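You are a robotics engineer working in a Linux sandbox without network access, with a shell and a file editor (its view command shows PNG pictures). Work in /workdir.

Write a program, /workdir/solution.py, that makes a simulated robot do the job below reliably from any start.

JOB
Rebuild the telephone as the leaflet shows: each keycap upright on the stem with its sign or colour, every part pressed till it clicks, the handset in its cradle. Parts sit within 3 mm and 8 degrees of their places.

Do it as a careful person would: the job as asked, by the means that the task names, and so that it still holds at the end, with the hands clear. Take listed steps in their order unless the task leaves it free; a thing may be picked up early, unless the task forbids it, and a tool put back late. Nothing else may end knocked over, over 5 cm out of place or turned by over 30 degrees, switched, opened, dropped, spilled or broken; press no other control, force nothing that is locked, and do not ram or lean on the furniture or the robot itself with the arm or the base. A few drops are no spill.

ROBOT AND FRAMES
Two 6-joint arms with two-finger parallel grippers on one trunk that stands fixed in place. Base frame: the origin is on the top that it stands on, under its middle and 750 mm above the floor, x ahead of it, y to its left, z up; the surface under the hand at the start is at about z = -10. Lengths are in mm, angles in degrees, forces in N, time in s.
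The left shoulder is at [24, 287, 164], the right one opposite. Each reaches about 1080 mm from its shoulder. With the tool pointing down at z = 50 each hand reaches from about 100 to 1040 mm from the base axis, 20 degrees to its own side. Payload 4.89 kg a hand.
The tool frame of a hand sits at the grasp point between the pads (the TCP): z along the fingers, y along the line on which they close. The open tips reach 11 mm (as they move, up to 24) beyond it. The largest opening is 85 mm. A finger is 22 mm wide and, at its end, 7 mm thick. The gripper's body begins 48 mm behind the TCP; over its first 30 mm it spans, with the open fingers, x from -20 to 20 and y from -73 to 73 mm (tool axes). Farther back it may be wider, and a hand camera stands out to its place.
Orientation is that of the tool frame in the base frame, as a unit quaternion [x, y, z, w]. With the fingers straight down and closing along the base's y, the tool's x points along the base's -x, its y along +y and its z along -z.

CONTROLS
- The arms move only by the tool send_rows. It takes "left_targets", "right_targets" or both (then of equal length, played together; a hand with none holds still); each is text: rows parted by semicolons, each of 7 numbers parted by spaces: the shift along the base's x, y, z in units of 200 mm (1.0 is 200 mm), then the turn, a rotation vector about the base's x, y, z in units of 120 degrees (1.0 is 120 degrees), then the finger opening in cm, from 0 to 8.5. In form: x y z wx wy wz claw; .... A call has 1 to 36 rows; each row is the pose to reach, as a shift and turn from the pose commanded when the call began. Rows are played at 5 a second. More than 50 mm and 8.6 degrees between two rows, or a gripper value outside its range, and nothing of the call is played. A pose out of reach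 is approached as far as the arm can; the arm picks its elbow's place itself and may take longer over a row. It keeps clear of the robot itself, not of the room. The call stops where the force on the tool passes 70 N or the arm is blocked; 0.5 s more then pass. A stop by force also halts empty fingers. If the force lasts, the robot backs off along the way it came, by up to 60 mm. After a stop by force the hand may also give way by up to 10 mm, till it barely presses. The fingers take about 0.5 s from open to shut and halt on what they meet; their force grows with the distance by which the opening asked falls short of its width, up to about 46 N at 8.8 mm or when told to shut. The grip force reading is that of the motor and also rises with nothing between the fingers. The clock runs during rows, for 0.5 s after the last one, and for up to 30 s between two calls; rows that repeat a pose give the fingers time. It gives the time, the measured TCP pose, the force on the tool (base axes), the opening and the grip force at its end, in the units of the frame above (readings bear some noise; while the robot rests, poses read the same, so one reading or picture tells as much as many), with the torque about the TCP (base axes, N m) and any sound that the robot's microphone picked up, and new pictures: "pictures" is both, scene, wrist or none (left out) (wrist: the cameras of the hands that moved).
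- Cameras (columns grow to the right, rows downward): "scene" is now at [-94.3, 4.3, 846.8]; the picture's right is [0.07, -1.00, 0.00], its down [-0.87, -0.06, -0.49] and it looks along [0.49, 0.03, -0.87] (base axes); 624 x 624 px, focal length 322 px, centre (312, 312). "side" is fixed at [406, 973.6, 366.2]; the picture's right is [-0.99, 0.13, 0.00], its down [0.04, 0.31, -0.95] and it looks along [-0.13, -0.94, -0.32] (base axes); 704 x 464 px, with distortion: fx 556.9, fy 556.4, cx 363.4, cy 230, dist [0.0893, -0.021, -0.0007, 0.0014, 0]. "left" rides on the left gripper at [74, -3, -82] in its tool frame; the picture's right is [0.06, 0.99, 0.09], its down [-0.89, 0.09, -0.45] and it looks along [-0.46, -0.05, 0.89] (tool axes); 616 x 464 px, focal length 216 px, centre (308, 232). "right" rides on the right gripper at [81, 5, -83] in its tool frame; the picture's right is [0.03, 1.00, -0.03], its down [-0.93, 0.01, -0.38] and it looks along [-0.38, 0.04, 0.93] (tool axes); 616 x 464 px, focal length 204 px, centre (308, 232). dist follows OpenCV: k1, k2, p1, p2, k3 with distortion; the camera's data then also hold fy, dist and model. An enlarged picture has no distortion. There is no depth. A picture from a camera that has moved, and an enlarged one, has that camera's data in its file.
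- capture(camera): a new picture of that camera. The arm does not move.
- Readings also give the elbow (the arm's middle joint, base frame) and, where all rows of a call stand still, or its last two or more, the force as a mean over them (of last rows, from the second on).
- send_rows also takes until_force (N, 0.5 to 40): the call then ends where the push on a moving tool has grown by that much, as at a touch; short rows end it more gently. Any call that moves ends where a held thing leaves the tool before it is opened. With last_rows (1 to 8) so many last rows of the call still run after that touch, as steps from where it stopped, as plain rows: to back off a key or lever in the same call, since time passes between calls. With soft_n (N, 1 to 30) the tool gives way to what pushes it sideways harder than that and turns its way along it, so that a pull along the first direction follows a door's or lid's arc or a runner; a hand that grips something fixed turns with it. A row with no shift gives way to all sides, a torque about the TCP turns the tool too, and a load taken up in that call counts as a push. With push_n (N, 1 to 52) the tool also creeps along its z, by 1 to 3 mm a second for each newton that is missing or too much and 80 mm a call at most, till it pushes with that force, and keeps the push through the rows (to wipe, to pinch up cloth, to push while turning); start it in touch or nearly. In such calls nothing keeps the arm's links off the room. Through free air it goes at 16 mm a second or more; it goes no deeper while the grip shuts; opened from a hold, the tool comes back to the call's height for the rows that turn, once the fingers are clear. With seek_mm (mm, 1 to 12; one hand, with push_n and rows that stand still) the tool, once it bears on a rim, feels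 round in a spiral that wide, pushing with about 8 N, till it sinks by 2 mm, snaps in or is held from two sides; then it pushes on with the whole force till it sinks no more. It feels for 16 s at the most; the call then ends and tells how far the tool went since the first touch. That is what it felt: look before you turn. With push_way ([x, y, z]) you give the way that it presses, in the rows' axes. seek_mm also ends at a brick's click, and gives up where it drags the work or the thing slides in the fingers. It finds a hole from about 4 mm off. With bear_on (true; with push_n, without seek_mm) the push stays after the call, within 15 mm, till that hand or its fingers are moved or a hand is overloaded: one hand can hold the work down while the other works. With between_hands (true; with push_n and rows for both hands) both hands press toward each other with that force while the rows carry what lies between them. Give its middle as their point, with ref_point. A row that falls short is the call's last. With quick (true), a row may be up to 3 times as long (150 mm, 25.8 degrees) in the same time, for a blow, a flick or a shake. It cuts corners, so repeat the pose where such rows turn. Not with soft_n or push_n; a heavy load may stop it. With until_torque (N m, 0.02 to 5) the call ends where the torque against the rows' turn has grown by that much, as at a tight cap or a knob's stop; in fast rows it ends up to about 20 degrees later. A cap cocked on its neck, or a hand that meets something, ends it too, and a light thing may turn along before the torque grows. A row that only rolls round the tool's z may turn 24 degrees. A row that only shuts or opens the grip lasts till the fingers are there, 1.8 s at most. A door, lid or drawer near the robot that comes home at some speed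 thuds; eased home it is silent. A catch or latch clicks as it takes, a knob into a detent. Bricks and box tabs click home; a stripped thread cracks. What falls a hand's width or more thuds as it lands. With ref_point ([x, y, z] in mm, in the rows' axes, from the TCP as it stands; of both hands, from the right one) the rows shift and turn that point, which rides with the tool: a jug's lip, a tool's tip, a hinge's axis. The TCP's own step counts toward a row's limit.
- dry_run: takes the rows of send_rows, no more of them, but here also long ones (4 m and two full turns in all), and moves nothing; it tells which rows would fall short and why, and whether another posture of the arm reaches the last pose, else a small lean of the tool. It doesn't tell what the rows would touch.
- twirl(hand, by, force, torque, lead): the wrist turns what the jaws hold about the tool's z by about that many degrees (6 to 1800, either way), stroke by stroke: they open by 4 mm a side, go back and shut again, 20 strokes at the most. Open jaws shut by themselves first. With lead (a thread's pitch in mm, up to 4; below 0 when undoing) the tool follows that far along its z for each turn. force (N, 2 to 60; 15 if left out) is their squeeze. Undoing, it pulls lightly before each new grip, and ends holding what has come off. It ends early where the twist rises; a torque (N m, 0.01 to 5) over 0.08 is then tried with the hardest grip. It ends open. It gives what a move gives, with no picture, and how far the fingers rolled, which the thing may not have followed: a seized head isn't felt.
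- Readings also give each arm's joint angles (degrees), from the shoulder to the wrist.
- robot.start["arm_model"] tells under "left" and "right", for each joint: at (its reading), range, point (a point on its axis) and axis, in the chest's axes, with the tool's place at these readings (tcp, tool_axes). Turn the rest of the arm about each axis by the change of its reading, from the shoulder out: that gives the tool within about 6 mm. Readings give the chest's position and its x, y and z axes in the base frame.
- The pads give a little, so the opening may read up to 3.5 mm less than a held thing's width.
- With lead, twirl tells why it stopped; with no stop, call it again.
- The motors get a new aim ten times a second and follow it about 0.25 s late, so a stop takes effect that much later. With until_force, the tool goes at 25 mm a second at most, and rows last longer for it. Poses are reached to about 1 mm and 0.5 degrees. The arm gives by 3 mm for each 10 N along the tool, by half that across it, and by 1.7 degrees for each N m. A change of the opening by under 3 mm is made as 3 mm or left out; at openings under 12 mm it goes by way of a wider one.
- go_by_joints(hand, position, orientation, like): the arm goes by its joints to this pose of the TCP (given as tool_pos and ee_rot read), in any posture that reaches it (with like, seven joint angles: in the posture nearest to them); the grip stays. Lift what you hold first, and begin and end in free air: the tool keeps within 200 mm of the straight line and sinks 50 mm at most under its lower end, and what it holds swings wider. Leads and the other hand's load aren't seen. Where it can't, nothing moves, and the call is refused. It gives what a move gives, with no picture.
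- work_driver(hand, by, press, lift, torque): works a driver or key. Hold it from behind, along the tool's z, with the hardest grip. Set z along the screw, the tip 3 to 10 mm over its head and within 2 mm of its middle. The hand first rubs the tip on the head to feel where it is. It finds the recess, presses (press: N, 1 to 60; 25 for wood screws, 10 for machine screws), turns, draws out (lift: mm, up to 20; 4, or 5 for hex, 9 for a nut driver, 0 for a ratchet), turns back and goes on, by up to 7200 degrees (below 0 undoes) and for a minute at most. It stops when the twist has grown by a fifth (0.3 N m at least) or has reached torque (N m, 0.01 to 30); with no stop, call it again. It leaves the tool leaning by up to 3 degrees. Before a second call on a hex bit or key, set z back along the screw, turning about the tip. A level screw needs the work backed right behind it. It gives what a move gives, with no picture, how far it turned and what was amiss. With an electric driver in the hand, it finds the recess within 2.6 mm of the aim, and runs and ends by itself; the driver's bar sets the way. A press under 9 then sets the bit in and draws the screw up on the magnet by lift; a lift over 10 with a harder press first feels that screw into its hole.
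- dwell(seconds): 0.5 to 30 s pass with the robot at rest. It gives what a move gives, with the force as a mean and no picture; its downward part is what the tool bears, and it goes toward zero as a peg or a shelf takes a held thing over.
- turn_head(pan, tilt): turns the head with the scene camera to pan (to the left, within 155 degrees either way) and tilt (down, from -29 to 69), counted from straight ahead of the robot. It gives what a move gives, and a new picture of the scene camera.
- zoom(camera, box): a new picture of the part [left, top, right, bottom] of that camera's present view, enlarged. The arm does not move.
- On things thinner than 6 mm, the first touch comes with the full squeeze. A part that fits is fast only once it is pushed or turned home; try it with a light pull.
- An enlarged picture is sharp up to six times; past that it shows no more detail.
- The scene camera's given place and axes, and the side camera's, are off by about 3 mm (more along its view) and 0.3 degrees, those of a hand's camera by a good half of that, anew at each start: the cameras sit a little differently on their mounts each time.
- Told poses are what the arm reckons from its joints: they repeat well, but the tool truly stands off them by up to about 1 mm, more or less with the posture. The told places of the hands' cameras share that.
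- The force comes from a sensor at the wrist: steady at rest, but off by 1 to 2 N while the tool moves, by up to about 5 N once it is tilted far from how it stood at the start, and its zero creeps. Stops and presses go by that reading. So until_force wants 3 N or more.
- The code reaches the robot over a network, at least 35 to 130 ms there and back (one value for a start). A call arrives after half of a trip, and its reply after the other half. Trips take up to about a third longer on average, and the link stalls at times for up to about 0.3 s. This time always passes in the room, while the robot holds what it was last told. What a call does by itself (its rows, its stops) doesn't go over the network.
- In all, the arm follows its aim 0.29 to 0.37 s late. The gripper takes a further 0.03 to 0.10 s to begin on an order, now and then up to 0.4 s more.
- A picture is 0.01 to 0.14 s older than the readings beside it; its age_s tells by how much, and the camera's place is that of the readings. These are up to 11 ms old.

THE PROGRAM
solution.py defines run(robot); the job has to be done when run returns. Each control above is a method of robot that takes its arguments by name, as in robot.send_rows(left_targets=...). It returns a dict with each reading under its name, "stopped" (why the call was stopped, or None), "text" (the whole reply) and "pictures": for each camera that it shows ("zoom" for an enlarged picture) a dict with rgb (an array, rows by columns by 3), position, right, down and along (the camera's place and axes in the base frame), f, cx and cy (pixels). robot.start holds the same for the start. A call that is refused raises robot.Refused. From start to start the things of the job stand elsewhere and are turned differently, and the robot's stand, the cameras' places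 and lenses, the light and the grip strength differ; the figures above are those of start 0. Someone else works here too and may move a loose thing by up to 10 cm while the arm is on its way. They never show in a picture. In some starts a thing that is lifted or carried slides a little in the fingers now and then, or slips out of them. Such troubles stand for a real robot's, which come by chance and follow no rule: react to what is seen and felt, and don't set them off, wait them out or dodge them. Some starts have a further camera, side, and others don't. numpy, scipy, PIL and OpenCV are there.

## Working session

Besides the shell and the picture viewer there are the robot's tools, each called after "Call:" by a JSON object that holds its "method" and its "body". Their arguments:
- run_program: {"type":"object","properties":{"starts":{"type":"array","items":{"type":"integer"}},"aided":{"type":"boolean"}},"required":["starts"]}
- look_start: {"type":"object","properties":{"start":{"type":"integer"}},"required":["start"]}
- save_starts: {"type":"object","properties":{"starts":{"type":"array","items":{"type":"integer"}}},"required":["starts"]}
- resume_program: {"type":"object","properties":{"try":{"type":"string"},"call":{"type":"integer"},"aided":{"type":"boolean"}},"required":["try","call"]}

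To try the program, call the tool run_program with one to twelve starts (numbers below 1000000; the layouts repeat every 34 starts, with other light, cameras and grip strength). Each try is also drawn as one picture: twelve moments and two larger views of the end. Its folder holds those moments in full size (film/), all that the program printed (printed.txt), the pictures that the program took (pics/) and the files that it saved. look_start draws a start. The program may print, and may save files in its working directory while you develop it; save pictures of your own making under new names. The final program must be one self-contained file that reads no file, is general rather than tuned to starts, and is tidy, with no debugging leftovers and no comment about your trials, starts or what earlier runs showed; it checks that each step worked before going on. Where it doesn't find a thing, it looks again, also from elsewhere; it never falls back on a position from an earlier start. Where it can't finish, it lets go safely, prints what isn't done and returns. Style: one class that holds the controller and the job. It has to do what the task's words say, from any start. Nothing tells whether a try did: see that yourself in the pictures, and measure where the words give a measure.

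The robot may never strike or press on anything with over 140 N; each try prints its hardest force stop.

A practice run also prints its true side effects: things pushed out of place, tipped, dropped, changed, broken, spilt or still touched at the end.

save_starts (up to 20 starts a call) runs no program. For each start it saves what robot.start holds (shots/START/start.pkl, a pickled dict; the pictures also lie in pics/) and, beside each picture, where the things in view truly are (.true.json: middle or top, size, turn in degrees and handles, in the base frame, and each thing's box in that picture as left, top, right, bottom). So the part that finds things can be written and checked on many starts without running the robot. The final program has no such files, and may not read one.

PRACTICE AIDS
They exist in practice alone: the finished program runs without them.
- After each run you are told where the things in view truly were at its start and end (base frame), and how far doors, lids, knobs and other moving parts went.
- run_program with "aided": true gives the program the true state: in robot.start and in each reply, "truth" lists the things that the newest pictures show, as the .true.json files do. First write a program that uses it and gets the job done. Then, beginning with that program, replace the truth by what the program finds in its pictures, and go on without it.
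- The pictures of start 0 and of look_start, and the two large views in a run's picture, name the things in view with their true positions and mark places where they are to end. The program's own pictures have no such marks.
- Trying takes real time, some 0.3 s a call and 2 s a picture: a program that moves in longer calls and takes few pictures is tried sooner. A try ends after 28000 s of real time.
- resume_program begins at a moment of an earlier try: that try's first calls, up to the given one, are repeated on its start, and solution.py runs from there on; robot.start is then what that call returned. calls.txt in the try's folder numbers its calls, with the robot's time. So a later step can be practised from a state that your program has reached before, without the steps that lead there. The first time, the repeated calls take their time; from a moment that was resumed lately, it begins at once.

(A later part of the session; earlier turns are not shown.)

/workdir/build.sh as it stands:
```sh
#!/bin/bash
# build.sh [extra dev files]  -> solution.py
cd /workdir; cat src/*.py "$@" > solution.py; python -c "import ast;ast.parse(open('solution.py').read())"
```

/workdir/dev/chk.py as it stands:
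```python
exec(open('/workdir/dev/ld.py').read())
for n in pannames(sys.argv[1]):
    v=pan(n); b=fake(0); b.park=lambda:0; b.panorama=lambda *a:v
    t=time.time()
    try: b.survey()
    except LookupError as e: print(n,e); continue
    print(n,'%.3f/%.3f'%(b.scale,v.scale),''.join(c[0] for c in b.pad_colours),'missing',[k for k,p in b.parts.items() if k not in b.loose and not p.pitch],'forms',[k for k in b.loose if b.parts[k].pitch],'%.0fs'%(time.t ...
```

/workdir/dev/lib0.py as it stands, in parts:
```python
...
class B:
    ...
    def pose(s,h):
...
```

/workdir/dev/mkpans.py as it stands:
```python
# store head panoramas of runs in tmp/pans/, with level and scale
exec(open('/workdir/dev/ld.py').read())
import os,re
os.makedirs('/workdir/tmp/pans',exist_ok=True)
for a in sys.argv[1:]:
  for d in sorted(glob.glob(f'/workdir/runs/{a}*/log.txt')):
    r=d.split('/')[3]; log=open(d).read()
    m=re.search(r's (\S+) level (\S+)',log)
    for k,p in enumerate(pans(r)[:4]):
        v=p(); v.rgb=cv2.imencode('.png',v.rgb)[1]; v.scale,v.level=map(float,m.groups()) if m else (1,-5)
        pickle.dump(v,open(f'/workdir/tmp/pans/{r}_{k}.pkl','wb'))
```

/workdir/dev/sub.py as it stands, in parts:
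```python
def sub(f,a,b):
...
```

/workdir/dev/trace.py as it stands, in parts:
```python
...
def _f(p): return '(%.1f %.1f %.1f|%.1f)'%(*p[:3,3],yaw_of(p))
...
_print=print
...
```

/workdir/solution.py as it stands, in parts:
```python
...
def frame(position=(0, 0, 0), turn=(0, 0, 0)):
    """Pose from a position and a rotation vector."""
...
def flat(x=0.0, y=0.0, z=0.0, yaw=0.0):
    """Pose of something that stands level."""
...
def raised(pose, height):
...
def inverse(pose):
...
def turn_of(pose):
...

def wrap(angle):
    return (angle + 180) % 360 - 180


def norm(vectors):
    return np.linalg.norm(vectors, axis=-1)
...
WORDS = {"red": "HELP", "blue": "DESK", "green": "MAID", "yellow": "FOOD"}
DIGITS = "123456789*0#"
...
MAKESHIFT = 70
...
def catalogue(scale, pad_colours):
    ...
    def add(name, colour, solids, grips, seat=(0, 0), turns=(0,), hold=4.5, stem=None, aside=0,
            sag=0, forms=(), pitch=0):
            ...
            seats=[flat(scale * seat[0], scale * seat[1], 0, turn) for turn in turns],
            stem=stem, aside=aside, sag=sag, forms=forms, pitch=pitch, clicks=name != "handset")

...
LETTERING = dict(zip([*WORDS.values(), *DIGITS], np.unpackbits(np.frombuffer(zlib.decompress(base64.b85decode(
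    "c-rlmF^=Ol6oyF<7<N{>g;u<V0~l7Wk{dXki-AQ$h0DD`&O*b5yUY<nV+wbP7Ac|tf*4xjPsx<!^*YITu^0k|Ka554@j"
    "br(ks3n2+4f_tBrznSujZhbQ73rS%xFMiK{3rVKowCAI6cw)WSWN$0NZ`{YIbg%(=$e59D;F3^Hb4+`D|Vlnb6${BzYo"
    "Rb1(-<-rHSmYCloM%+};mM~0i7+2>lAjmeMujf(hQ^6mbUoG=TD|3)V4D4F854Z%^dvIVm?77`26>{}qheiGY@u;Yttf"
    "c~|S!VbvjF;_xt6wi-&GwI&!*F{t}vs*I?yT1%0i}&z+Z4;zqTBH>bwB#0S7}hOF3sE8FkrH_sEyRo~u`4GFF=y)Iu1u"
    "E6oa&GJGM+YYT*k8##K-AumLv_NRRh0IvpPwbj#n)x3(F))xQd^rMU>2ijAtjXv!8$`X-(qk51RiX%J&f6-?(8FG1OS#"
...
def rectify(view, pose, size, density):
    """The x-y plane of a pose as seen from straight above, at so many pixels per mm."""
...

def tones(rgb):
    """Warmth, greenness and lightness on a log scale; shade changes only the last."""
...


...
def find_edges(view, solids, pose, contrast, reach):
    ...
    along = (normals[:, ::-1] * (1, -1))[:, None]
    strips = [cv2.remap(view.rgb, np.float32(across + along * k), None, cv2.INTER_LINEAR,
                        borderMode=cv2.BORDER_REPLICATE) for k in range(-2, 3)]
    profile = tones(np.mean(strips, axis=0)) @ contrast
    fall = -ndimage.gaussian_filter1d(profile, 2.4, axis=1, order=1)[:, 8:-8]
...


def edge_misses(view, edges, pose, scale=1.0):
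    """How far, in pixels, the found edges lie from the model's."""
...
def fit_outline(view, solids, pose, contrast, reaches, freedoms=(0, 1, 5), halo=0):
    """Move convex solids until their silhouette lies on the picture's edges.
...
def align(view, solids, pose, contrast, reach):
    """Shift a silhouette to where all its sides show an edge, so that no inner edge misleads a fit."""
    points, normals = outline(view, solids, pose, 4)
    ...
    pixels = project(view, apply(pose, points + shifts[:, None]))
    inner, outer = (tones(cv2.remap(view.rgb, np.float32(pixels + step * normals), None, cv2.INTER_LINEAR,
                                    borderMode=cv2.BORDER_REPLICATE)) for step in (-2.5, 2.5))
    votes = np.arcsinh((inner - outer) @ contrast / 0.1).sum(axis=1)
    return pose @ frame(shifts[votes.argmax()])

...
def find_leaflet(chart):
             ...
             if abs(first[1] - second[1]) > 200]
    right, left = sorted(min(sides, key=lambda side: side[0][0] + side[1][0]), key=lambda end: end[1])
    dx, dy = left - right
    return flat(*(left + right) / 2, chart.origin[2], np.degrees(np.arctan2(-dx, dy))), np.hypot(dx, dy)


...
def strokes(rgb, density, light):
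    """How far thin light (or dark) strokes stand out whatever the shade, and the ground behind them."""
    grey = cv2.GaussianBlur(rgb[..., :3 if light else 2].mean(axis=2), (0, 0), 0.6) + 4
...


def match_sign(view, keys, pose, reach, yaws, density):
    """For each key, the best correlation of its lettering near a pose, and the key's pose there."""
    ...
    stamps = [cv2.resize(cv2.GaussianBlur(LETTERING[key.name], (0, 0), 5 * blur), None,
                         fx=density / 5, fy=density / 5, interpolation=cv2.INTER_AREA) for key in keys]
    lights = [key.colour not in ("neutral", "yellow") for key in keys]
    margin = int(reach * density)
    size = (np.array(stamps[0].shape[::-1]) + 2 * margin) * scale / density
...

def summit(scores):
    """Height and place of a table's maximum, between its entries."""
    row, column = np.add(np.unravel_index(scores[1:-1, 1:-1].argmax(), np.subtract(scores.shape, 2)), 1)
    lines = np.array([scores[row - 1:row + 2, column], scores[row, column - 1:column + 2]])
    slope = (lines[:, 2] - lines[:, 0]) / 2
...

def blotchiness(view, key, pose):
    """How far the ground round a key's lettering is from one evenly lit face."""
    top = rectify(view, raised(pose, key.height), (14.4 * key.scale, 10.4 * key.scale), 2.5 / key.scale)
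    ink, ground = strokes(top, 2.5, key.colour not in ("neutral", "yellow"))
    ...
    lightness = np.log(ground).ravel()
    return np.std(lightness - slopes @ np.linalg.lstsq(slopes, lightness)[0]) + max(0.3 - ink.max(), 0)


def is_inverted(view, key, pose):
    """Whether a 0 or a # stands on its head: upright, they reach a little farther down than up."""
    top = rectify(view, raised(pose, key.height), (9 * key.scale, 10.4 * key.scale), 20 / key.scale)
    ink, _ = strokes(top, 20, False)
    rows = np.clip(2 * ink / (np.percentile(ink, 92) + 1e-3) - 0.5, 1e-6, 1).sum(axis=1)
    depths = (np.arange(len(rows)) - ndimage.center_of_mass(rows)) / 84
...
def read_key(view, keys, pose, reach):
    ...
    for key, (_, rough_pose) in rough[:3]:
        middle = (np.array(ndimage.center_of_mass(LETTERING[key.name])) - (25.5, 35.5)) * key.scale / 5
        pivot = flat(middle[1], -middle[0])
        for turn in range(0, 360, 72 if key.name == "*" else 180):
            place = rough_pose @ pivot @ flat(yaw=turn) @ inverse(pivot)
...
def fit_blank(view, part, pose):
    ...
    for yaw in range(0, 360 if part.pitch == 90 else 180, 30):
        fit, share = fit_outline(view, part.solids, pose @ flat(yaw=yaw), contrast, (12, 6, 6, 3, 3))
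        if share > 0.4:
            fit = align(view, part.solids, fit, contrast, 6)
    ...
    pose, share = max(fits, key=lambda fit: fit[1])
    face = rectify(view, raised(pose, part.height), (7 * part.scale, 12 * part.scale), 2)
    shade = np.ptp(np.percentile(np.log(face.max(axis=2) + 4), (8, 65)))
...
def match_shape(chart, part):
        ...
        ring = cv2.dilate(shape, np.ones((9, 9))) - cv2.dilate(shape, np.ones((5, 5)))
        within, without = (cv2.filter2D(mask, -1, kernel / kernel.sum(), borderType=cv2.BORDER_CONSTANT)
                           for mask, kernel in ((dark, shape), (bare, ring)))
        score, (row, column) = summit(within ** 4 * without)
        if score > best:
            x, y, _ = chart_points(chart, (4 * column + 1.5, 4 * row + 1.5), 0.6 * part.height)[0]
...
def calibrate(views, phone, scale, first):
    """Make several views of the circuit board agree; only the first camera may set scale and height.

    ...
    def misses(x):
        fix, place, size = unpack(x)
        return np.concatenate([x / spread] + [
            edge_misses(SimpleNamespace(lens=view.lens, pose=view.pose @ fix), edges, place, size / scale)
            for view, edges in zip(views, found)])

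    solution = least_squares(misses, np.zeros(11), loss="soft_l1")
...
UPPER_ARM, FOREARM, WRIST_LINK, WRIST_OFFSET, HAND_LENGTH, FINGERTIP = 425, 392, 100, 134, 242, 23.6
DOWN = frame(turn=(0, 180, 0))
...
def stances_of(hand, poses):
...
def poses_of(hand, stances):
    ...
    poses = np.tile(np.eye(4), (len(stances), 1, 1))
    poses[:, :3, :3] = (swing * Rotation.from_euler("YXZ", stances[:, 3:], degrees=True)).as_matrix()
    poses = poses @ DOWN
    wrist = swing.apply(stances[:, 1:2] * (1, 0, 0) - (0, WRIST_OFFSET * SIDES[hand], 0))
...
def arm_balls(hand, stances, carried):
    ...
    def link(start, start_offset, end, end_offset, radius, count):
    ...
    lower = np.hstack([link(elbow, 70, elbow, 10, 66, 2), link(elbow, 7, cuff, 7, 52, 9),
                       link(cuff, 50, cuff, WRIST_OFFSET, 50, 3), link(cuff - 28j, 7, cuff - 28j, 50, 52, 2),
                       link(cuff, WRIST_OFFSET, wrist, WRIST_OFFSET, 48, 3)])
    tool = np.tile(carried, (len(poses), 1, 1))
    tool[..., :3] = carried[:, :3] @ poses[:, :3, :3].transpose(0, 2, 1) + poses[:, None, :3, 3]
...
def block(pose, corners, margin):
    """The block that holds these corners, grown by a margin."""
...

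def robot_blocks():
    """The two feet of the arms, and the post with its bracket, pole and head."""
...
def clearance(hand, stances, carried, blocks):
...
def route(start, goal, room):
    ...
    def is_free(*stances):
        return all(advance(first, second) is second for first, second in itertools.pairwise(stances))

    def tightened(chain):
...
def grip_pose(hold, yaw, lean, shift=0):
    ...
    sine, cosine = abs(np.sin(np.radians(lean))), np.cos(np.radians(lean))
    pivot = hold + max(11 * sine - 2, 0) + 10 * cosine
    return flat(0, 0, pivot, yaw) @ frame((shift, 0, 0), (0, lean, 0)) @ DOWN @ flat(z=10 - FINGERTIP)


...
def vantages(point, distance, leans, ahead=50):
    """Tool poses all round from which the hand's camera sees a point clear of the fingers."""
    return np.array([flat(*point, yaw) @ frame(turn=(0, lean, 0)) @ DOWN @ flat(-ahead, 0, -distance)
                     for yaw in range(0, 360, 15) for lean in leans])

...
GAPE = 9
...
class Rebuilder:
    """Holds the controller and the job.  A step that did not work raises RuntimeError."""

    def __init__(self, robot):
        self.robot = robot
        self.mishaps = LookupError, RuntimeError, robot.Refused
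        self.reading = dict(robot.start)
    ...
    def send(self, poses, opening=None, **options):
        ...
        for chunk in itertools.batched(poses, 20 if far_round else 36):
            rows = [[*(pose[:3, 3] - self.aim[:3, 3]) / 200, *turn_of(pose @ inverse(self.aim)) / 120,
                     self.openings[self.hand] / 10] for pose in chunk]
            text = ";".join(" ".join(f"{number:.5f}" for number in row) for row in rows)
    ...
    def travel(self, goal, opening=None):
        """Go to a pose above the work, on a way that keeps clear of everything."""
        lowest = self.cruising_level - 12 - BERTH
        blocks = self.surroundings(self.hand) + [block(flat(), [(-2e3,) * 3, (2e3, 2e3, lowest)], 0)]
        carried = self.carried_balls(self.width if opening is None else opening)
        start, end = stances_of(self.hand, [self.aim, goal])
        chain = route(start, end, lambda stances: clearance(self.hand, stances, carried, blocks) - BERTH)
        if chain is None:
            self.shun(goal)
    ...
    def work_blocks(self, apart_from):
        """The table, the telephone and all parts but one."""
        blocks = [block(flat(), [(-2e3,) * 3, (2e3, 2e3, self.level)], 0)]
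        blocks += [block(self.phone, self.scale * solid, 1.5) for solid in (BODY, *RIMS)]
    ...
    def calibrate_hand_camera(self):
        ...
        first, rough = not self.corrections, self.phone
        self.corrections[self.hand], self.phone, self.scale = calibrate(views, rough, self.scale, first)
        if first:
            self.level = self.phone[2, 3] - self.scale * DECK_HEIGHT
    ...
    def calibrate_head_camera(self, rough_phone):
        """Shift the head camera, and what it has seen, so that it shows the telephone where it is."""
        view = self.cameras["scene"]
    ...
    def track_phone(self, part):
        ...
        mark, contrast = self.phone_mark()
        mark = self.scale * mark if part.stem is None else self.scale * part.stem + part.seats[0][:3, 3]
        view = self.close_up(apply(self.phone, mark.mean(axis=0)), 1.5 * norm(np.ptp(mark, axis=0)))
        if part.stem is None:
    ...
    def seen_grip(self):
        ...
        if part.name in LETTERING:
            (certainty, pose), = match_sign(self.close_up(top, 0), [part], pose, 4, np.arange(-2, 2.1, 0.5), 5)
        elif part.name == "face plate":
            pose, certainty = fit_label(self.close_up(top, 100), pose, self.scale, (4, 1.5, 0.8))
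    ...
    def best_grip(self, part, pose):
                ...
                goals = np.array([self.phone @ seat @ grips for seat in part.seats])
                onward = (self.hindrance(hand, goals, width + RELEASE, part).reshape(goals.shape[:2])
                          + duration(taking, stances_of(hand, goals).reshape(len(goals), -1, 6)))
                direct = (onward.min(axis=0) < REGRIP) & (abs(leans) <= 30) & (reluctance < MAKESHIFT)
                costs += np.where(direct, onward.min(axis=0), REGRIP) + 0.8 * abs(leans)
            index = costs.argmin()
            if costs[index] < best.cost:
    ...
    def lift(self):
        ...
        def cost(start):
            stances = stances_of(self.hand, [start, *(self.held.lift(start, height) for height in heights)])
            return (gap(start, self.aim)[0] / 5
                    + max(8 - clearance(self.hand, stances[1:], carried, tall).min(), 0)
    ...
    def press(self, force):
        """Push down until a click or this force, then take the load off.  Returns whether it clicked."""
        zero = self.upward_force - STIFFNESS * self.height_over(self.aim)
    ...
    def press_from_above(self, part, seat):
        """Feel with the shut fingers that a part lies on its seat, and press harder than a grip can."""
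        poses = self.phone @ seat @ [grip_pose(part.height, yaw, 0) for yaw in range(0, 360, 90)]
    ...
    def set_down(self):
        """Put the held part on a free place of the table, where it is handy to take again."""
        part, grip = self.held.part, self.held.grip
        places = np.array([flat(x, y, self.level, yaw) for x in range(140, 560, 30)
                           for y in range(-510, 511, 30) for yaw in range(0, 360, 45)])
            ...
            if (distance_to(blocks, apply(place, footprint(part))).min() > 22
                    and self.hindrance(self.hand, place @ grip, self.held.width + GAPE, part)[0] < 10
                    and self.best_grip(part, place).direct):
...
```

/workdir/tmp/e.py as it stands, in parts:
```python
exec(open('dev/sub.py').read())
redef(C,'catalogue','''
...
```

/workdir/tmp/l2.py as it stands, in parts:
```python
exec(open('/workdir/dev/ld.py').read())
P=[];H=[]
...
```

```bash
cd /workdir && cp -r src tmp/src_031pre && cat > tmp/ed1.py <<'EOF'
exec(open('dev/sub.py').read())
sub(D,'"""Shift a silhouette to where all its sides show an edge, so that no inner edge misleads a fit."""','"""Shift a silhouette to where all its sides show an edge, so that no inner edge misleads."""')
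sub(D,'''def tones(rgb):''','''def sample(view, pixels):
    return cv2.remap(view.rgb, np.float32(pixels), None, cv2.INTER_LINEAR,
                     borderMode=cv2.BORDER_REPLICATE)


def tones(rgb):''')
sub(D,'''    strips = [cv2.remap(view.rgb, np.float32(across + along * k), None, cv2.INTER_LINEAR,
                        borderMode=cv2.BORDER_REPLICATE) for k in range(-2, 3)]
''','''    strips = [sample(view, across + along * k) for k in range(-2, 3)]
''')
sub(D,'''    inner, outer = (tones(cv2.remap(view.rgb, np.float32(pixels + step * normals), None, cv2.INTER_LINEAR,
                                    borderMode=cv2.BORDER_REPLICATE)) for step in (-2.5, 2.5))
''','''    inner, outer = (tones(sample(view, pixels + step * normals)) for step in (-2.5, 2.5))
''')
sub(E,'''    right, left = sorted(min(sides, key=lambda side: side[0][0] + side[1][0]), key=lambda end: end[1])
    dx, dy = left - right
    return flat(*(left + right) / 2, chart.origin[2], np.degrees(np.arctan2(-dx, dy))), np.hypot(dx, dy)
''','''    nearest = min(sides, key=lambda side: side[0][0] + side[1][0])
    right, left = sorted(nearest, key=lambda end: end[1])
    yaw = np.degrees(np.arctan2(right[0] - left[0], left[1] - right[1]))
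    return flat(*(left + right) / 2, chart.origin[2], yaw), norm(left - right)
''')
sub(E,'"""How far thin light (or dark) strokes stand out whatever the shade, and the ground behind them."""','"""How far thin light (or dark) strokes stand out in any shade, and the ground behind them."""')
sub(E,'''                         fx=density / 5, fy=density / 5, interpolation=cv2.INTER_AREA) for key in keys]
''','''                         fx=density / 5, fy=density / 5, interpolation=cv2.INTER_AREA)
              for key in keys]
''')
sub(E,'''    row, column = np.add(np.unravel_index(scores[1:-1, 1:-1].argmax(), np.subtract(scores.shape, 2)), 1)
''','''    inner = scores[1:-1, 1:-1]
    row, column = np.add(np.unravel_index(inner.argmax(), inner.shape), 1)
''')
sub(E,'''def blotchiness(view''','''def upper_face(view, part, pose, size, density):
    """The middle of a part's top, rectified to the part's nominal size."""
    size = np.multiply(size, part.scale)
    return rectify(view, raised(pose, part.height), size, density / part.scale)


def blotchiness(view''')
sub(E,'top = rectify(view, raised(pose, key.height), (14.4 * key.scale, 10.4 * key.scale), 2.5 / key.scale)','top = upper_face(view, key, pose, (14.4, 10.4), 2.5)')
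sub(E,'''    top = rectify(view, raised(pose, key.height), (9 * key.scale, 10.4 * key.scale), 20 / key.scale)
    ink, _ = strokes(top, 20, False)
''','''    ink, _ = strokes(upper_face(view, key, pose, (9, 10.4), 20), 20, False)
''')
sub(E,'face = rectify(view, raised(pose, part.height), (7 * part.scale, 12 * part.scale), 2)','face = upper_face(view, part, pose, (7, 12), 2)')
sub(E,'''    return np.std(lightness - slopes @ np.linalg.lstsq(slopes, lightness)[0]) + max(0.3 - ink.max(), 0)
''','''    even = slopes @ np.linalg.lstsq(slopes, lightness)[0]
    return np.std(lightness - even) + max(0.3 - ink.max(), 0)
''')
sub(E,'''        middle = (np.array(ndimage.center_of_mass(LETTERING[key.name])) - (25.5, 35.5)) * key.scale / 5
        pivot = flat(middle[1], -middle[0])
''','''        down, right = np.subtract(ndimage.center_of_mass(LETTERING[key.name]), (25.5, 35.5)) / 5
        pivot = flat(right * key.scale, -down * key.scale)
''')
sub(E,'''        fit, share = fit_outline(view, part.solids, pose @ flat(yaw=yaw), contrast, (12, 6, 6, 3, 3))
''','''        guess = pose @ flat(yaw=yaw)
        fit, share = fit_outline(view, part.solids, guess, contrast, (12, 6, 6, 3, 3))
''')
sub(E,'''        within, without = (cv2.filter2D(mask, -1, kernel / kernel.sum(), borderType=cv2.BORDER_CONSTANT)
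                           for mask, kernel in ((dark, shape), (bare, ring)))
''','''        within, without = (
            cv2.filter2D(mask, -1, kernel / kernel.sum(), borderType=cv2.BORDER_CONSTANT)
            for mask, kernel in ((dark, shape), (bare, ring)))
''')
sub(E,'only the first camera may set scale and height.','only the first camera sets scale and height.')
sub(E,'''        return np.concatenate([x / spread] + [
            edge_misses(SimpleNamespace(lens=view.lens, pose=view.pose @ fix), edges, place, size / scale)
            for view, edges in zip(views, found)])
''','''        fixed = [SimpleNamespace(lens=view.lens, pose=view.pose @ fix) for view in views]
        return np.concatenate([x / spread] + [edge_misses(view, edges, place, size / scale)
                                              for view, edges in zip(fixed, found)])
''')
sub(F,'''    poses[:, :3, :3] = (swing * Rotation.from_euler("YXZ", stances[:, 3:], degrees=True)).as_matrix()
''','''    bend = Rotation.from_euler("YXZ", stances[:, 3:], degrees=True)
    poses[:, :3, :3] = (swing * bend).as_matrix()
''')
sub(F,'''                       link(cuff, 50, cuff, WRIST_OFFSET, 50, 3), link(cuff - 28j, 7, cuff - 28j, 50, 52, 2),
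''','''                       link(cuff - 28j, 7, cuff - 28j, 50, 52, 2),
                       link(cuff, 50, cuff, WRIST_OFFSET, 50, 3),
''')
sub(F,'''        return all(advance(first, second) is second for first, second in itertools.pairwise(stances))
''','''        return all(advance(*leg) is leg[1] for leg in itertools.pairwise(stances))
''')
sub(F,'''    pivot = hold + max(11 * sine - 2, 0) + 10 * cosine
    return flat(0, 0, pivot, yaw) @ frame((shift, 0, 0), (0, lean, 0)) @ DOWN @ flat(z=10 - FINGERTIP)
''','''    pivot = flat(0, 0, hold + max(11 * sine - 2, 0) + 10 * cosine, yaw)
    return pivot @ frame((shift, 0, 0), (0, lean, 0)) @ DOWN @ flat(z=10 - FINGERTIP)
''')
sub(F,'''    return np.array([flat(*point, yaw) @ frame(turn=(0, lean, 0)) @ DOWN @ flat(-ahead, 0, -distance)
''','''    standoff = DOWN @ flat(-ahead, 0, -distance)
    return np.array([flat(*point, yaw) @ frame(turn=(0, lean, 0)) @ standoff
''')
sub(G,'''            rows = [[*(pose[:3, 3] - self.aim[:3, 3]) / 200, *turn_of(pose @ inverse(self.aim)) / 120,
''','''            rows = [[*(pose - self.aim)[:3, 3] / 200, *turn_of(pose @ inverse(self.aim)) / 120,
''')
sub(F,'''def robot_blocks():''','''def floor(level):
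    """The block that fills everything below a level."""
    return block(flat(), [(-2e3, -2e3, -2e3), (2e3, 2e3, level)], 0)


def robot_blocks():''')
sub(G,'''        lowest = self.cruising_level - 12 - BERTH
        blocks = self.surroundings(self.hand) + [block(flat(), [(-2e3,) * 3, (2e3, 2e3, lowest)], 0)]
''','''        blocks = self.surroundings(self.hand) + [floor(self.cruising_level - 12 - BERTH)]
''')
sub(G,'blocks = [block(flat(), [(-2e3,) * 3, (2e3, 2e3, self.level)], 0)]','blocks = [floor(self.level)]')
sub(G,'''        chain = route(start, end, lambda stances: clearance(self.hand, stances, carried, blocks) - BERTH)
''','''        chain = route(start, end, lambda way: clearance(self.hand, way, carried, blocks) - BERTH)
''')
sub(G,'''        self.corrections[self.hand], self.phone, self.scale = calibrate(views, rough, self.scale, first)
''','''        correction, self.phone, self.scale = calibrate(views, rough, self.scale, first)
        self.corrections[self.hand] = correction
''')
sub(G,'"""Shift the head camera, and what it has seen, so that it shows the telephone where it is."""','"""Shift the head camera, and what it has seen, until the telephone is where it shows it."""')
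sub(G,'''        mark = self.scale * mark if part.stem is None else self.scale * part.stem + part.seats[0][:3, 3]
''','''        mark = self.scale * (mark if part.stem is None else part.stem)
''')
sub(C,'''stem=stem, aside=aside, sag=sag, forms=forms, pitch=pitch, clicks=name != "handset")''','''stem=None if stem is None else stem + (*seat, 0), aside=aside, sag=sag, forms=forms,
            pitch=pitch, clicks=name != "handset")''')
sub(G,'''            (certainty, pose), = match_sign(self.close_up(top, 0), [part], pose, 4, np.arange(-2, 2.1, 0.5), 5)
''','''            yaws = np.arange(-2, 2.1, 0.5)
            (certainty, pose), = match_sign(self.close_up(top, 0), [part], pose, 4, yaws, 5)
''')
sub(G,'''                onward = (self.hindrance(hand, goals, width + RELEASE, part).reshape(goals.shape[:2])
                          + duration(taking, stances_of(hand, goals).reshape(len(goals), -1, 6)))
                direct = (onward.min(axis=0) < REGRIP) & (abs(leans) <= 30) & (reluctance < MAKESHIFT)
                costs += np.where(direct, onward.min(axis=0), REGRIP) + 0.8 * abs(leans)
''','''                onward = self.hindrance(hand, goals, width + RELEASE, part).reshape(len(goals), -1)
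                onward += duration(taking, stances_of(hand, goals).reshape(len(goals), -1, 6))
                least = onward.min(axis=0)
                direct = (least < REGRIP) & (abs(leans) <= 30) & (reluctance < MAKESHIFT)
                costs += np.where(direct, least, REGRIP) + 0.8 * abs(leans)
''')
sub(G,'''            stances = stances_of(self.hand, [start, *(self.held.lift(start, height) for height in heights)])
''','''            way_up = [self.held.lift(start, height) for height in heights]
            stances = stances_of(self.hand, [start, *way_up])
''')
sub(G,'"""Push down until a click or this force, then take the load off.  Returns whether it clicked."""','"""Push down until a click or this force, then ease off.  Returns whether it clicked."""')
sub(G,'"""Feel with the shut fingers that a part lies on its seat, and press harder than a grip can."""','"""Feel with shut fingers that a part lies on its seat, and press harder than a grip can."""')
sub(G,'''        part, grip = self.held.part, self.held.grip
        places''','''        part, grip, opening = self.held.part, self.held.grip, self.held.width + GAPE
        places''')
sub(G,'self.hindrance(self.hand, place @ grip, self.held.width + GAPE, part)[0] < 10','self.hindrance(self.hand, place @ grip, opening, part)[0] < 10')
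sub(G,'''    """Holds the controller and the job.  A step that did not work raises RuntimeError."""
''','''    """Holds the controller and the job.

    A step that did not work raises RuntimeError, or LookupError if the map has to be made anew.
    """
''')
EOF
python tmp/ed1.py; awk 'length>100 {print FILENAME":"FNR": "$0}' src/*.py | cut -c1-170; ./build.sh; python -m pyflakes solution.py 2>&1 | head; python -m pycodestyle --max-line-length=100 solution.py 2>&1 | head; python dev/chk.py '030*_0'
```

```text
src/cz_signs.py:3: LETTERING = dict(zip([*WORDS.values(), *DIGITS], np.unpackbits(np.frombuffer(zlib.decompress(base64.b85decode(
src/g_job.py:150:             blocks += [block(edge @ frame(turn=(0, 26, 0)), [(0, -width / 2, 0), (20, width / 2, 345)], 5),
python3.13: No module named pyflakes
python3.13: No module named pycodestyle
030_start37_0 0.954/0.955 rbgy missing [] forms [] 9s
030_start39_0 0.943/0.949 rbgy missing ['MAID'] forms [] 10s
030_start40_0 0.944/0.931 rbgy missing [] forms [] 10s
030_start41_0 1.086/1.076 rbgy missing [] forms [] 15s
030_start42_0 1.064/1.065 rbgy missing [] forms [] 11s
030_start43_0 1.006/1.000 rbgy missing [] forms [] 9s
030_start44_0 1.023/1.027 rbgy missing ['HELP', '9'] forms [] 9s
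030_start46_0 1.019/1.011 rbgy missing [] forms [] 13s
```

```bash
cd /workdir && grep -h '< survey' runs/030_start39/log.txt | cut -c1-120; grep -n 'examine MAID' runs/030_start39/log.txt; cat > tmp/ed2.py <<'EOF'
exec(open('dev/sub.py').read())
sub(G,'''            blocks += [block(edge @ frame(turn=(0, 26, 0)), [(0, -width / 2, 0), (20, width / 2, 345)], 5),
''','''            leaning = edge @ frame(turn=(0, 26, 0))
            blocks += [block(leaning, [(0, -width / 2, 0), (20, width / 2, 345)], 5),
''')
import re,textwrap
s=open('src/cz_signs.py').read()
data=''.join(re.findall(r'^    "(.*)"$',s,re.M))
body='\n'.join('    "%s"'%data[i:i+94] for i in range(0,len(data),94))
open('src/cz_signs.py','w').write('''

# The lettering of the keys, in the order of WORDS and DIGITS: 72 x 52 bits each, at 5 per mm.
PACKED_LETTERING = zlib.decompress(base64.b85decode(
'''+body+'''))
STENCILS = np.unpackbits(np.frombuffer(PACKED_LETTERING, np.uint8)).reshape(-1, 52, 72)
LETTERING = dict(zip([*WORDS.values(), *DIGITS], np.float32(STENCILS)))
''')
EOF
python tmp/ed2.py; ./build.sh; awk 'length>100' solution.py; python - <<'EOF'
import ast,re
s=open('/workdir/solution.py').read()
L=s.split('\n')
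t=ast.parse(s)
# blank lines before top-level defs
for n in t.body:
    if isinstance(n,(ast.FunctionDef,ast.ClassDef)):
        i=n.lineno-2;k=0
        while L[i]=='' : k+=1;i-=1
        if k!=2 and not L[i].startswith('#'): print('before',n.name,k)
        i=n.end_lineno;k=0
        while i<len(L) and L[i]=='': k+=1;i+=1
        if k!=2: print('after',n.name,k)
names=[n.name for n in ast.walk(t) if isinstance(n,ast.FunctionDef)]+[x.id for n in t.body if isinstance(n,ast.Assign) for x in ast.walk(n.targets[0]) if isinstance(x,ast.Name)]
for n in names:
    if len(re.findall(r'\b'+n+r'\b',s))<2: print('unused',n)
print(len(L))
EOF
cat dev/t_tip.py
```

```text
  < survey phone (271.9 42.3 27.0|-103.0) s 0.943 missing ['MAID'] {'handset': '(420.3 344.4 -5.0|169.5)', 'DESK': '(321
148:      examine MAID (72.6 -40.8 -3.7|106.4) 0.980
after footprint 3
after align 1
after run 1
unused wrap
unused run
unused __init__
1549

def _tip(b,name,yaws,times):
    """roll an upright part over on purpose"""
    part=b.parts[name]
    if name not in b.loose: return
    b.hover(b.loose[name][:3,3]); b.measure(part); pose=b.loose.pop(name)@flat(yaw=yaws)
    solid=apply(flat(yaw=-yaws),part.solids[0])
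    for k in range(times):
        size=np.ptp(solid,axis=0); solid=solid-solid.min(0)-size*(.5,.5,0)
        f=SimpleNamespace(**vars(b.parts[part.forms[2]])); f.name='x'+name; f.solids=[solid]; f.height=size[2]; f.colour='none'
        f.grips=[(0,[0,180],size[1],0)]; b.parts[f.name]=f; b.loose[f.name]=pose
        c,above=b.choose(f)
        if not c.direct: _print('cannot tip',name); return
        b.take_hand(c.hand); b.travel(above,c.width+GAPE); b.pick(c)
        solid=apply(frame(turn=(0,np.copysign(90,c.grip[0,2]),0)),solid)
        c.grip=rolled(f,c.grip); b.set_down(); pose=b.loose[f.name]
        b.hover(pose[:3,3]); b._in='tipped %s %d %d %s'%(name.replace(' ','_'),yaws,k,' '.join('%.1f'%x for x in pose[:3,3])); b.close_up(apply(pose,(0,0,13)),50)
def _main(b):
    b.take_stock()
    for a in (('knob',0,1),('hook cap',90,1),('DESK',90,2),('MAID',0,1),('FOOD',90,1),('2',0,1),('7',90,1)):
        try: _tip(b,*a)
        except b.mishaps as e: print(a,e); b.free_hand()
    b.map_in_doubt=True; _p('!!! tipping done'); b.rebuild()
```

```bash
cd /workdir && python - <<'EOF'
exec(open('dev/sub.py').read())
sub(B,'''def wrap(angle):
    return (angle + 180) % 360 - 180


''','')
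s=open('src/cz_signs.py').read(); open('src/cz_signs.py','w').write(s[1:])
s=open(E).read(); open(E,'w').write('\n'+s)
s=open('dev/t_tip.py').read().replace('b.hover(b.loose[name][:3,3])','b.hover(b.loose[name][:3,3],150)').replace('b.hover(pose[:3,3])','b.hover(pose[:3,3],150)'); open('dev/t_tip.py','w').write(s)
open('dev/ld.py','a').write('\ndef wrap(angle): return (angle + 180) % 360 - 180\n')
EOF
cat > dev/t_fall.py <<'EOF'

_fp=find_phone
def find_phone(chart,*a):
    r=_fp(chart,*a)
    _print('  find_phone','head' if chart.eye[2]>800 else 'hand',r and (_f(r[0]),round(r[1],3)))
    return None if chart.eye[2]>800 else r
_mount=Rebuilder.mount
def _m(s,name):
    _mount(s,name)
    if name in('5','face plate','knob'): s.map_in_doubt=True; _print('was',_f(s.phone))
Rebuilder.mount=_m
EOF
./build.sh dev/trace.py dev/t_fall.py; grep -n -B3 -A2 '^# ----' solution.py | cut -c1-60 | head -70
```

```text
22-SURE = 0.8
23-
24-
25:# -------------------------------------------------------
26-
27-def frame(position=(0, 0, 0), turn=(0, 0, 0)):
--
105-    return (core[:, None] + ball).reshape(-1, 3)
106-
107-
108:# ------------------------------------------------------
109-# Nominal shapes; the common scale is measured at the st
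110-# deck at the stem of key 2, with x along a row of keys 
--
228-STENCILS = np.unpackbits(np.frombuffer(PACKED_LETTERING,
229-LETTERING = dict(zip([*WORDS.values(), *DIGITS], np.floa
230-
231:# ------------------------------------------------------
232-
233-def view_of(picture):
--
358-    return pose @ frame(shifts[votes.argmax()])
359-
360-
361:# ------------------------------------------------------
362-
363-def table_tone(view, level):
--
653-    return unpack(solution.x)
654-
655-
656:# ------------------------------------------------------
657-# A stance is (heading, reach, height of the tool, pitch
658-# or two joints, so a straight line between two stances 
--
862-                     for yaw in range(0, 360, 15) for le
863-
864-
865:# ------------------------------------------------------
866-
867-CRUISE = 64
```

Call:
{"method": "run_program", "body": {"starts": [48,49,51,52], "aided": true}}

```text
start 48: the program ran to its end; ended at 625 s after 454 calls; force stops 0; side effects: none; picture: runs/031_start48/film.png
truly, at the start (base frame, mm): telephone base middle [371.0, -17.0, 15.0], turned -3.0 degrees; washed handset middle [179.0, 299.0, 12.0], turned -84.0 degrees; one keycap middle [100.0, -61.0, 1.0], turned -92.0 degrees; two keycap middle [204.0, -199.0, 1.0], turned 175.0 degrees; three keycap middle [453.0, 325.0, 1.0], turned 178.0 degrees; four keycap middle [310.0, -204.0, 1.0], turned -140.0 degrees; five keycap middle [166.0, 141.0, 1.0], turned 20.0 degrees; six keycap middle [253.0, -162.0, 1.0], turned 49.0 degrees; seven keycap middle [203.0, -248.0, 1.0], turned -165.0 degrees; eight keycap middle [122.0, 71.0, 1.0], turned -179.0 degrees; nine keycap middle [457.0, 169.0, 1.0], turned 97.0 degrees; star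 keycap middle [185.0, 35.0, 1.0], turned 42.0 degrees; zero keycap middle [345.0, 220.0, 1.0], turned 180.0 degrees; hash keycap middle [362.0, 283.0, 1.0], turned 53.0 degrees; help keycap middle [225.0, -20.0, 1.0], turned 79.0 degrees; reception keycap middle [404.0, 169.0, 1.0], turned -172.0 degrees
truly, at the end (base frame, mm): telephone base middle [372.0, -18.0, 15.0], turned -3.0 degrees; washed handset middle [300.0, -14.0, 44.0], turned 177.0 degrees; one keycap middle [377.0, -20.0, 34.0], turned -3.0 degrees; two keycap middle [410.0, -22.0, 34.0], turned -3.0 degrees; three keycap middle [442.0, -24.0, 34.0], turned -4.0 degrees; four keycap middle [376.0, -46.0, 34.0], turned -3.0 degrees; five keycap middle [408.0, -48.0, 34.0], turned -4.0 degrees; six keycap middle [441.0, -50.0, 34.0], turned -2.0 degrees; seven keycap middle [374.0, -72.0, 34.0], turned -3.0 degrees; eight keycap middle [407.0, -74.0, 34.0], turned -3.0 degrees; nine keycap middle [440.0, -76.0, 34.0], turned -4.0 degrees; star keycap middle [373.0, -98.0, 34.0], turned -3.0 degrees; zero keycap middle [406.0, -100.0, 34.0], turned -5.0 degrees; hash keycap middle [438.0, -102.0, 34.0], turned -3.0 degrees; help keycap middle [370.0, 41.0, 34.0], turned -3.0 degrees; reception keycap middle [399.0, 40.0, 34.0], turned -3.0 degrees
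  find_phone head ('(411.8 -18.8 27.0|-2.8)', np.float64(1.021))
  find_phone hand ('(407.0 -20.1 27.0|-3.1)', np.float64(1.01))
was (409.4 -21.4 27.2|-3.2)
  find_phone head ('(413.9 -20.3 27.2|-2.9)', np.float64(1.022))
  find_phone hand ('(409.0 -22.1 27.2|-3.1)', np.float64(1.022))
was (409.8 -22.8 27.2|-3.3)
  find_phone head ('(415.2 -20.5 27.2|-2.9)', np.float64(1.022))
  find_phone hand ('(410.3 -22.4 27.2|-3.1)', np.float64(1.022))
was (409.9 -22.8 27.2|-3.1)
  find_phone head ('(415.2 -20.5 27.2|-2.9)', np.float64(1.022))
  find_phone hand ('(410.3 -22.7 27.2|-3.3)', np.float64(1.022))
seated 20 t=625 real=659 cpu=76

start 49: the program ran to its end; ended at 651 s after 474 calls; force stops 0; side effects: none; picture: runs/031_start49/film.png
truly, at the start (base frame, mm): telephone base middle [328.0, -23.0, 19.0], turned -87.0 degrees; washed handset middle [368.0, 342.0, 16.0], turned -115.0 degrees; one keycap middle [370.0, -162.0, 5.0], turned -82.0 degrees; two keycap middle [196.0, -159.0, 5.0], turned 11.0 degrees; three keycap middle [247.0, 259.0, 5.0], turned -86.0 degrees; four keycap middle [286.0, -195.0, 5.0], turned 4.0 degrees; five keycap middle [136.0, 15.0, 5.0], turned -93.0 degrees; six keycap middle [423.0, -262.0, 5.0], turned 153.0 degrees; seven keycap middle [174.0, 118.0, 5.0], turned -134.0 degrees; eight keycap middle [410.0, 224.0, 5.0], turned -20.0 degrees; nine keycap middle [254.0, 154.0, 5.0], turned -7.0 degrees; star keycap middle [343.0, 192.0, 5.0], turned -71.0 degrees; zero keycap middle [220.0, 223.0, 5.0], turned 119.0 degrees; hash keycap middle [249.0, -233.0, 5.0], turned 105.0 degrees; help keycap middle [418.0, 432.0, 5.0], turned -147.0 degrees; reception keycap middle [23.0, -71.0, 5.0], turned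 13.0 degrees
truly, at the end (base frame, mm): telephone base middle [327.0, -23.0, 19.0], turned -87.0 degrees; washed handset middle [324.0, 47.0, 48.0], turned -87.0 degrees; one keycap middle [326.0, -28.0, 37.0], turned -87.0 degrees; two keycap middle [327.0, -60.0, 37.0], turned -87.0 degrees; three keycap middle [329.0, -92.0, 37.0], turned -87.0 degrees; four keycap middle [300.0, -30.0, 37.0], turned -88.0 degrees; five keycap middle [302.0, -62.0, 37.0], turned -87.0 degrees; six keycap middle [304.0, -94.0, 37.0], turned -86.0 degrees; seven keycap middle [275.0, -31.0, 37.0], turned -87.0 degrees; eight keycap middle [276.0, -63.0, 37.0], turned -87.0 degrees; nine keycap middle [278.0, -95.0, 37.0], turned -88.0 degrees; star keycap middle [249.0, -32.0, 37.0], turned -87.0 degrees; zero keycap middle [251.0, -64.0, 37.0], turned -87.0 degrees; hash keycap middle [253.0, -96.0, 37.0], turned -86.0 degrees; help keycap middle [385.0, -15.0, 37.0], turned -87.0 degrees; reception keycap middle [386.0, -43.0, 37.0], turned -87.0 degrees
  find_phone head ('(324.2 -59.2 27.0|-86.9)', np.float64(0.992))
  find_phone hand ('(324.3 -61.7 27.0|-87.2)', np.float64(1.003))
#102 DESK: the fingers did not close on it squarely
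  find_phone head ('(327.7 -58.2 30.6|-86.9)', np.float64(0.996))
  find_phone hand ('(326.9 -61.0 30.6|-87.1)', np.float64(0.996))
was (327.0 -60.9 30.6|-87.0)
  find_phone head ('(327.6 -58.3 30.6|-86.9)', np.float64(0.996))
  find_phone hand ('(327.0 -61.4 30.6|-87.1)', np.float64(0.996))
was (326.5 -60.3 30.6|-87.3)
  find_phone head ('(326.4 -58.5 30.6|-87.1)', np.float64(0.996))
  find_phone hand ('(326.5 -60.7 30.6|-87.4)', np.float64(0.996))
was (326.2 -59.7 30.6|-87.4)
  find_phone head ('(326.4 -58.5 30.6|-87.1)', np.float64(0.996))
  find_phone hand ('(326.3 -60.7 30.6|-87.5)', np.float64(0.996))
seated 20 t=651 real=668 cpu=73

start 51: the program ran to its end; ended at 609 s after 447 calls; force stops 0; side effects: none; picture: runs/031_start51/film.png
truly, at the start (base frame, mm): telephone base middle [314.0, -77.0, 13.0], turned -98.0 degrees; washed handset middle [316.0, 403.0, 10.0], turned -27.0 degrees; one keycap middle [396.0, 304.0, 0.0], turned -180.0 degrees; two keycap middle [49.0, -272.0, 0.0], turned -154.0 degrees; three keycap middle [290.0, -239.0, 0.0], turned -169.0 degrees; four keycap middle [306.0, 257.0, 0.0], turned 147.0 degrees; five keycap middle [383.0, -221.0, 0.0], turned -19.0 degrees; six keycap middle [493.0, -235.0, 0.0], turned -127.0 degrees; seven keycap middle [151.0, -180.0, 0.0], turned -65.0 degrees; eight keycap middle [223.0, 285.0, 0.0], turned -103.0 degrees; nine keycap middle [246.0, 245.0, 0.0], turned -139.0 degrees; star keycap middle [135.0, 51.0, 0.0], turned -47.0 degrees; zero keycap middle [454.0, 143.0, 0.0], turned 78.0 degrees; hash keycap middle [336.0, -207.0, 0.0], turned -170.0 degrees; help keycap middle [93.0, -132.0, 0.0], turned -18.0 degrees; reception keycap middle [37.0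, -108.0, 0.0], turned 17.0 degrees
truly, at the end (base frame, mm): telephone base middle [314.0, -81.0, 13.0], turned -96.0 degrees; washed handset middle [322.0, -13.0, 40.0], turned -96.0 degrees; one keycap middle [312.0, -85.0, 30.0], turned -96.0 degrees; two keycap middle [309.0, -116.0, 30.0], turned -96.0 degrees; three keycap middle [305.0, -146.0, 30.0], turned -96.0 degrees; four keycap middle [288.0, -83.0, 30.0], turned -96.0 degrees; five keycap middle [285.0, -113.0, 30.0], turned -96.0 degrees; seven keycap middle [264.0, -80.0, 30.0], turned -96.0 degrees; eight keycap middle [261.0, -111.0, 30.0], turned -96.0 degrees; nine keycap middle [257.0, -141.0, 30.0], turned -96.0 degrees; star keycap middle [240.0, -78.0, 30.0], turned -96.0 degrees; zero keycap middle [236.0, -108.0, 30.0], turned -96.0 degrees; hash keycap middle [233.0, -138.0, 30.0], turned -96.0 degrees; help keycap middle [369.0, -82.0, 30.0], turned -96.0 degrees; reception keycap middle [367.0, -108.0, 30.0], turned -96.0 degrees; housekeeping keycap middle [364.0, -135.0, 30.0], turned -96.0 degrees
  find_phone head ('(306.1 -115.7 27.0|-97.7)', np.float64(0.941))
  find_phone hand ('(308.3 -111.5 27.0|-97.6)', np.float64(0.942))
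was (307.6 -110.5 24.1|-97.2)
  find_phone head ('(305.6 -115.4 24.1|-97.5)', np.float64(0.948))
  find_phone hand ('(308.3 -112.3 24.1|-96.9)', np.float64(0.948))
was (308.5 -115.5 24.1|-96.2)
  find_phone head ('(306.9 -119.8 24.1|-96.2)', np.float64(0.948))
  find_phone hand ('(308.5 -115.0 24.1|-96.5)', np.float64(0.948))
was (308.3 -115.0 24.1|-96.5)
  find_phone head ('(306.8 -119.9 24.1|-96.2)', np.float64(0.948))
  find_phone hand ('(309.6 -116.8 24.1|-95.9)', np.float64(0.948))
seated 20 t=609 real=630 cpu=72

start 52: the program ran to its end; ended at 582 s after 442 calls; force stops 0; side effects: none; picture: runs/031_start52/film.png
truly, at the start (base frame, mm): telephone base middle [383.0, -83.0, 19.0], turned -94.0 degrees; washed handset middle [146.0, 231.0, 16.0], turned 111.0 degrees; one keycap middle [170.0, -56.0, 5.0], turned -66.0 degrees; two keycap middle [420.0, 250.0, 5.0], turned 141.0 degrees; three keycap middle [190.0, -387.0, 5.0], turned 57.0 degrees; four keycap middle [394.0, -270.0, 5.0], turned -120.0 degrees; five keycap middle [400.0, 120.0, 5.0], turned 3.0 degrees; six keycap middle [235.0, 89.0, 5.0], turned 93.0 degrees; seven keycap middle [408.0, -314.0, 5.0], turned 59.0 degrees; eight keycap middle [545.0, -277.0, 5.0], turned 171.0 degrees; nine keycap middle [311.0, 248.0, 5.0], turned -116.0 degrees; star keycap middle [313.0, -347.0, 5.0], turned -68.0 degrees; zero keycap middle [132.0, -29.0, 5.0], turned -100.0 degrees; hash keycap middle [221.0, -364.0, 5.0], turned 166.0 degrees; help keycap middle [319.0, -310.0, 5.0], turned 178.0 degrees; reception keycap middle [75.0, 41.0, 5.0], turned -6.0 degrees
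truly, at the end (base frame, mm): telephone base middle [381.0, -84.0, 19.0], turned -95.0 degrees; washed handset middle [388.0, -11.0, 49.0], turned 85.0 degrees; one keycap middle [379.0, -88.0, 38.0], turned -95.0 degrees; two keycap middle [376.0, -121.0, 38.0], turned -95.0 degrees; three keycap middle [373.0, -153.0, 38.0], turned -95.0 degrees; four keycap middle [353.0, -86.0, 38.0], turned -94.0 degrees; five keycap middle [350.0, -119.0, 38.0], turned -95.0 degrees; six keycap middle [347.0, -151.0, 38.0], turned -94.0 degrees; seven keycap middle [327.0, -84.0, 38.0], turned -95.0 degrees; eight keycap middle [324.0, -116.0, 38.0], turned -95.0 degrees; nine keycap middle [321.0, -149.0, 38.0], turned -94.0 degrees; star keycap middle [301.0, -81.0, 38.0], turned -95.0 degrees; zero keycap middle [298.0, -114.0, 38.0], turned -95.0 degrees; hash keycap middle [295.0, -146.0, 38.0], turned -95.0 degrees; help keycap middle [441.0, -84.0, 38.0], turned -95.0 degrees; reception keycap middle [438.0, -112.0, 38.0], turned -95.0 degrees
  find_phone head ('(383.7 -118.7 27.0|-94.4)', np.float64(1.036))
  find_phone hand ('(378.3 -122.5 27.0|-94.2)', np.float64(1.045))
was (378.2 -120.8 32.3|-94.6)
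  find_phone head ('(382.8 -116.8 32.3|-94.5)', np.float64(1.019))
  find_phone hand ('(377.2 -120.2 32.3|-94.6)', np.float64(1.019))
was (375.2 -121.2 32.3|-94.7)
  find_phone head ('(381.5 -117.5 32.3|-95.1)', np.float64(1.019))
  find_phone hand ('(376.5 -120.7 32.3|-94.5)', np.float64(1.019))
was (375.7 -122.1 32.3|-94.5)
  find_phone head ('(381.5 -117.5 32.3|-95.1)', np.float64(1.019))
  find_phone hand ('(376.5 -120.7 32.3|-94.5)', np.float64(1.019))
seated 20 t=582 real=611 cpu=49
```

```bash
cd /workdir && echo >> src/cz_signs.py && python dev/mkpans.py 031 >/dev/null 2>&1; rm -rf runs/031*/pics; grep -B12 '!!!' runs/031_start49/log.txt | cut -c1-170; ./build.sh dev/trace.py
```

```text
      #96 t=138.0 l n=5 [-73.5, 174.7, 705.0] F [-0.2, -0.4, -0.3] w 18.4   
      route via 2
      #97 t=144.3 r n=25 [29.4, -90.0, 91.0] F [0.3, -0.4, -0.8] w 27.2   
  > measure DESK
      pic 28 #98
      examine DESK (23.0 -72.3 -1.3|11.7) 0.975
  < approach right w 17.9 lean -15 cost 80.4 direct False
  > pick
      #99 t=146.8 r n=5 [24.0, -80.1, 42.6] F [-0.1, -0.5, -0.6] w 27.2   
      #100 t=148.6 r n=5 [24.1, -75.6, 26.8] F [0.1, -0.2, 0.0] w 27.2   
      #101 t=149.9 r n=2 [24.1, -75.7, 26.7] F [-0.1, -0.5, 0.1] w 0.0   
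      #102 t=151.3 r n=2 [24.1, -75.7, 26.7] F [0.1, -0.2, 0.1] w 26.8   
!!! DESK: the fingers did not close on it squarely
```

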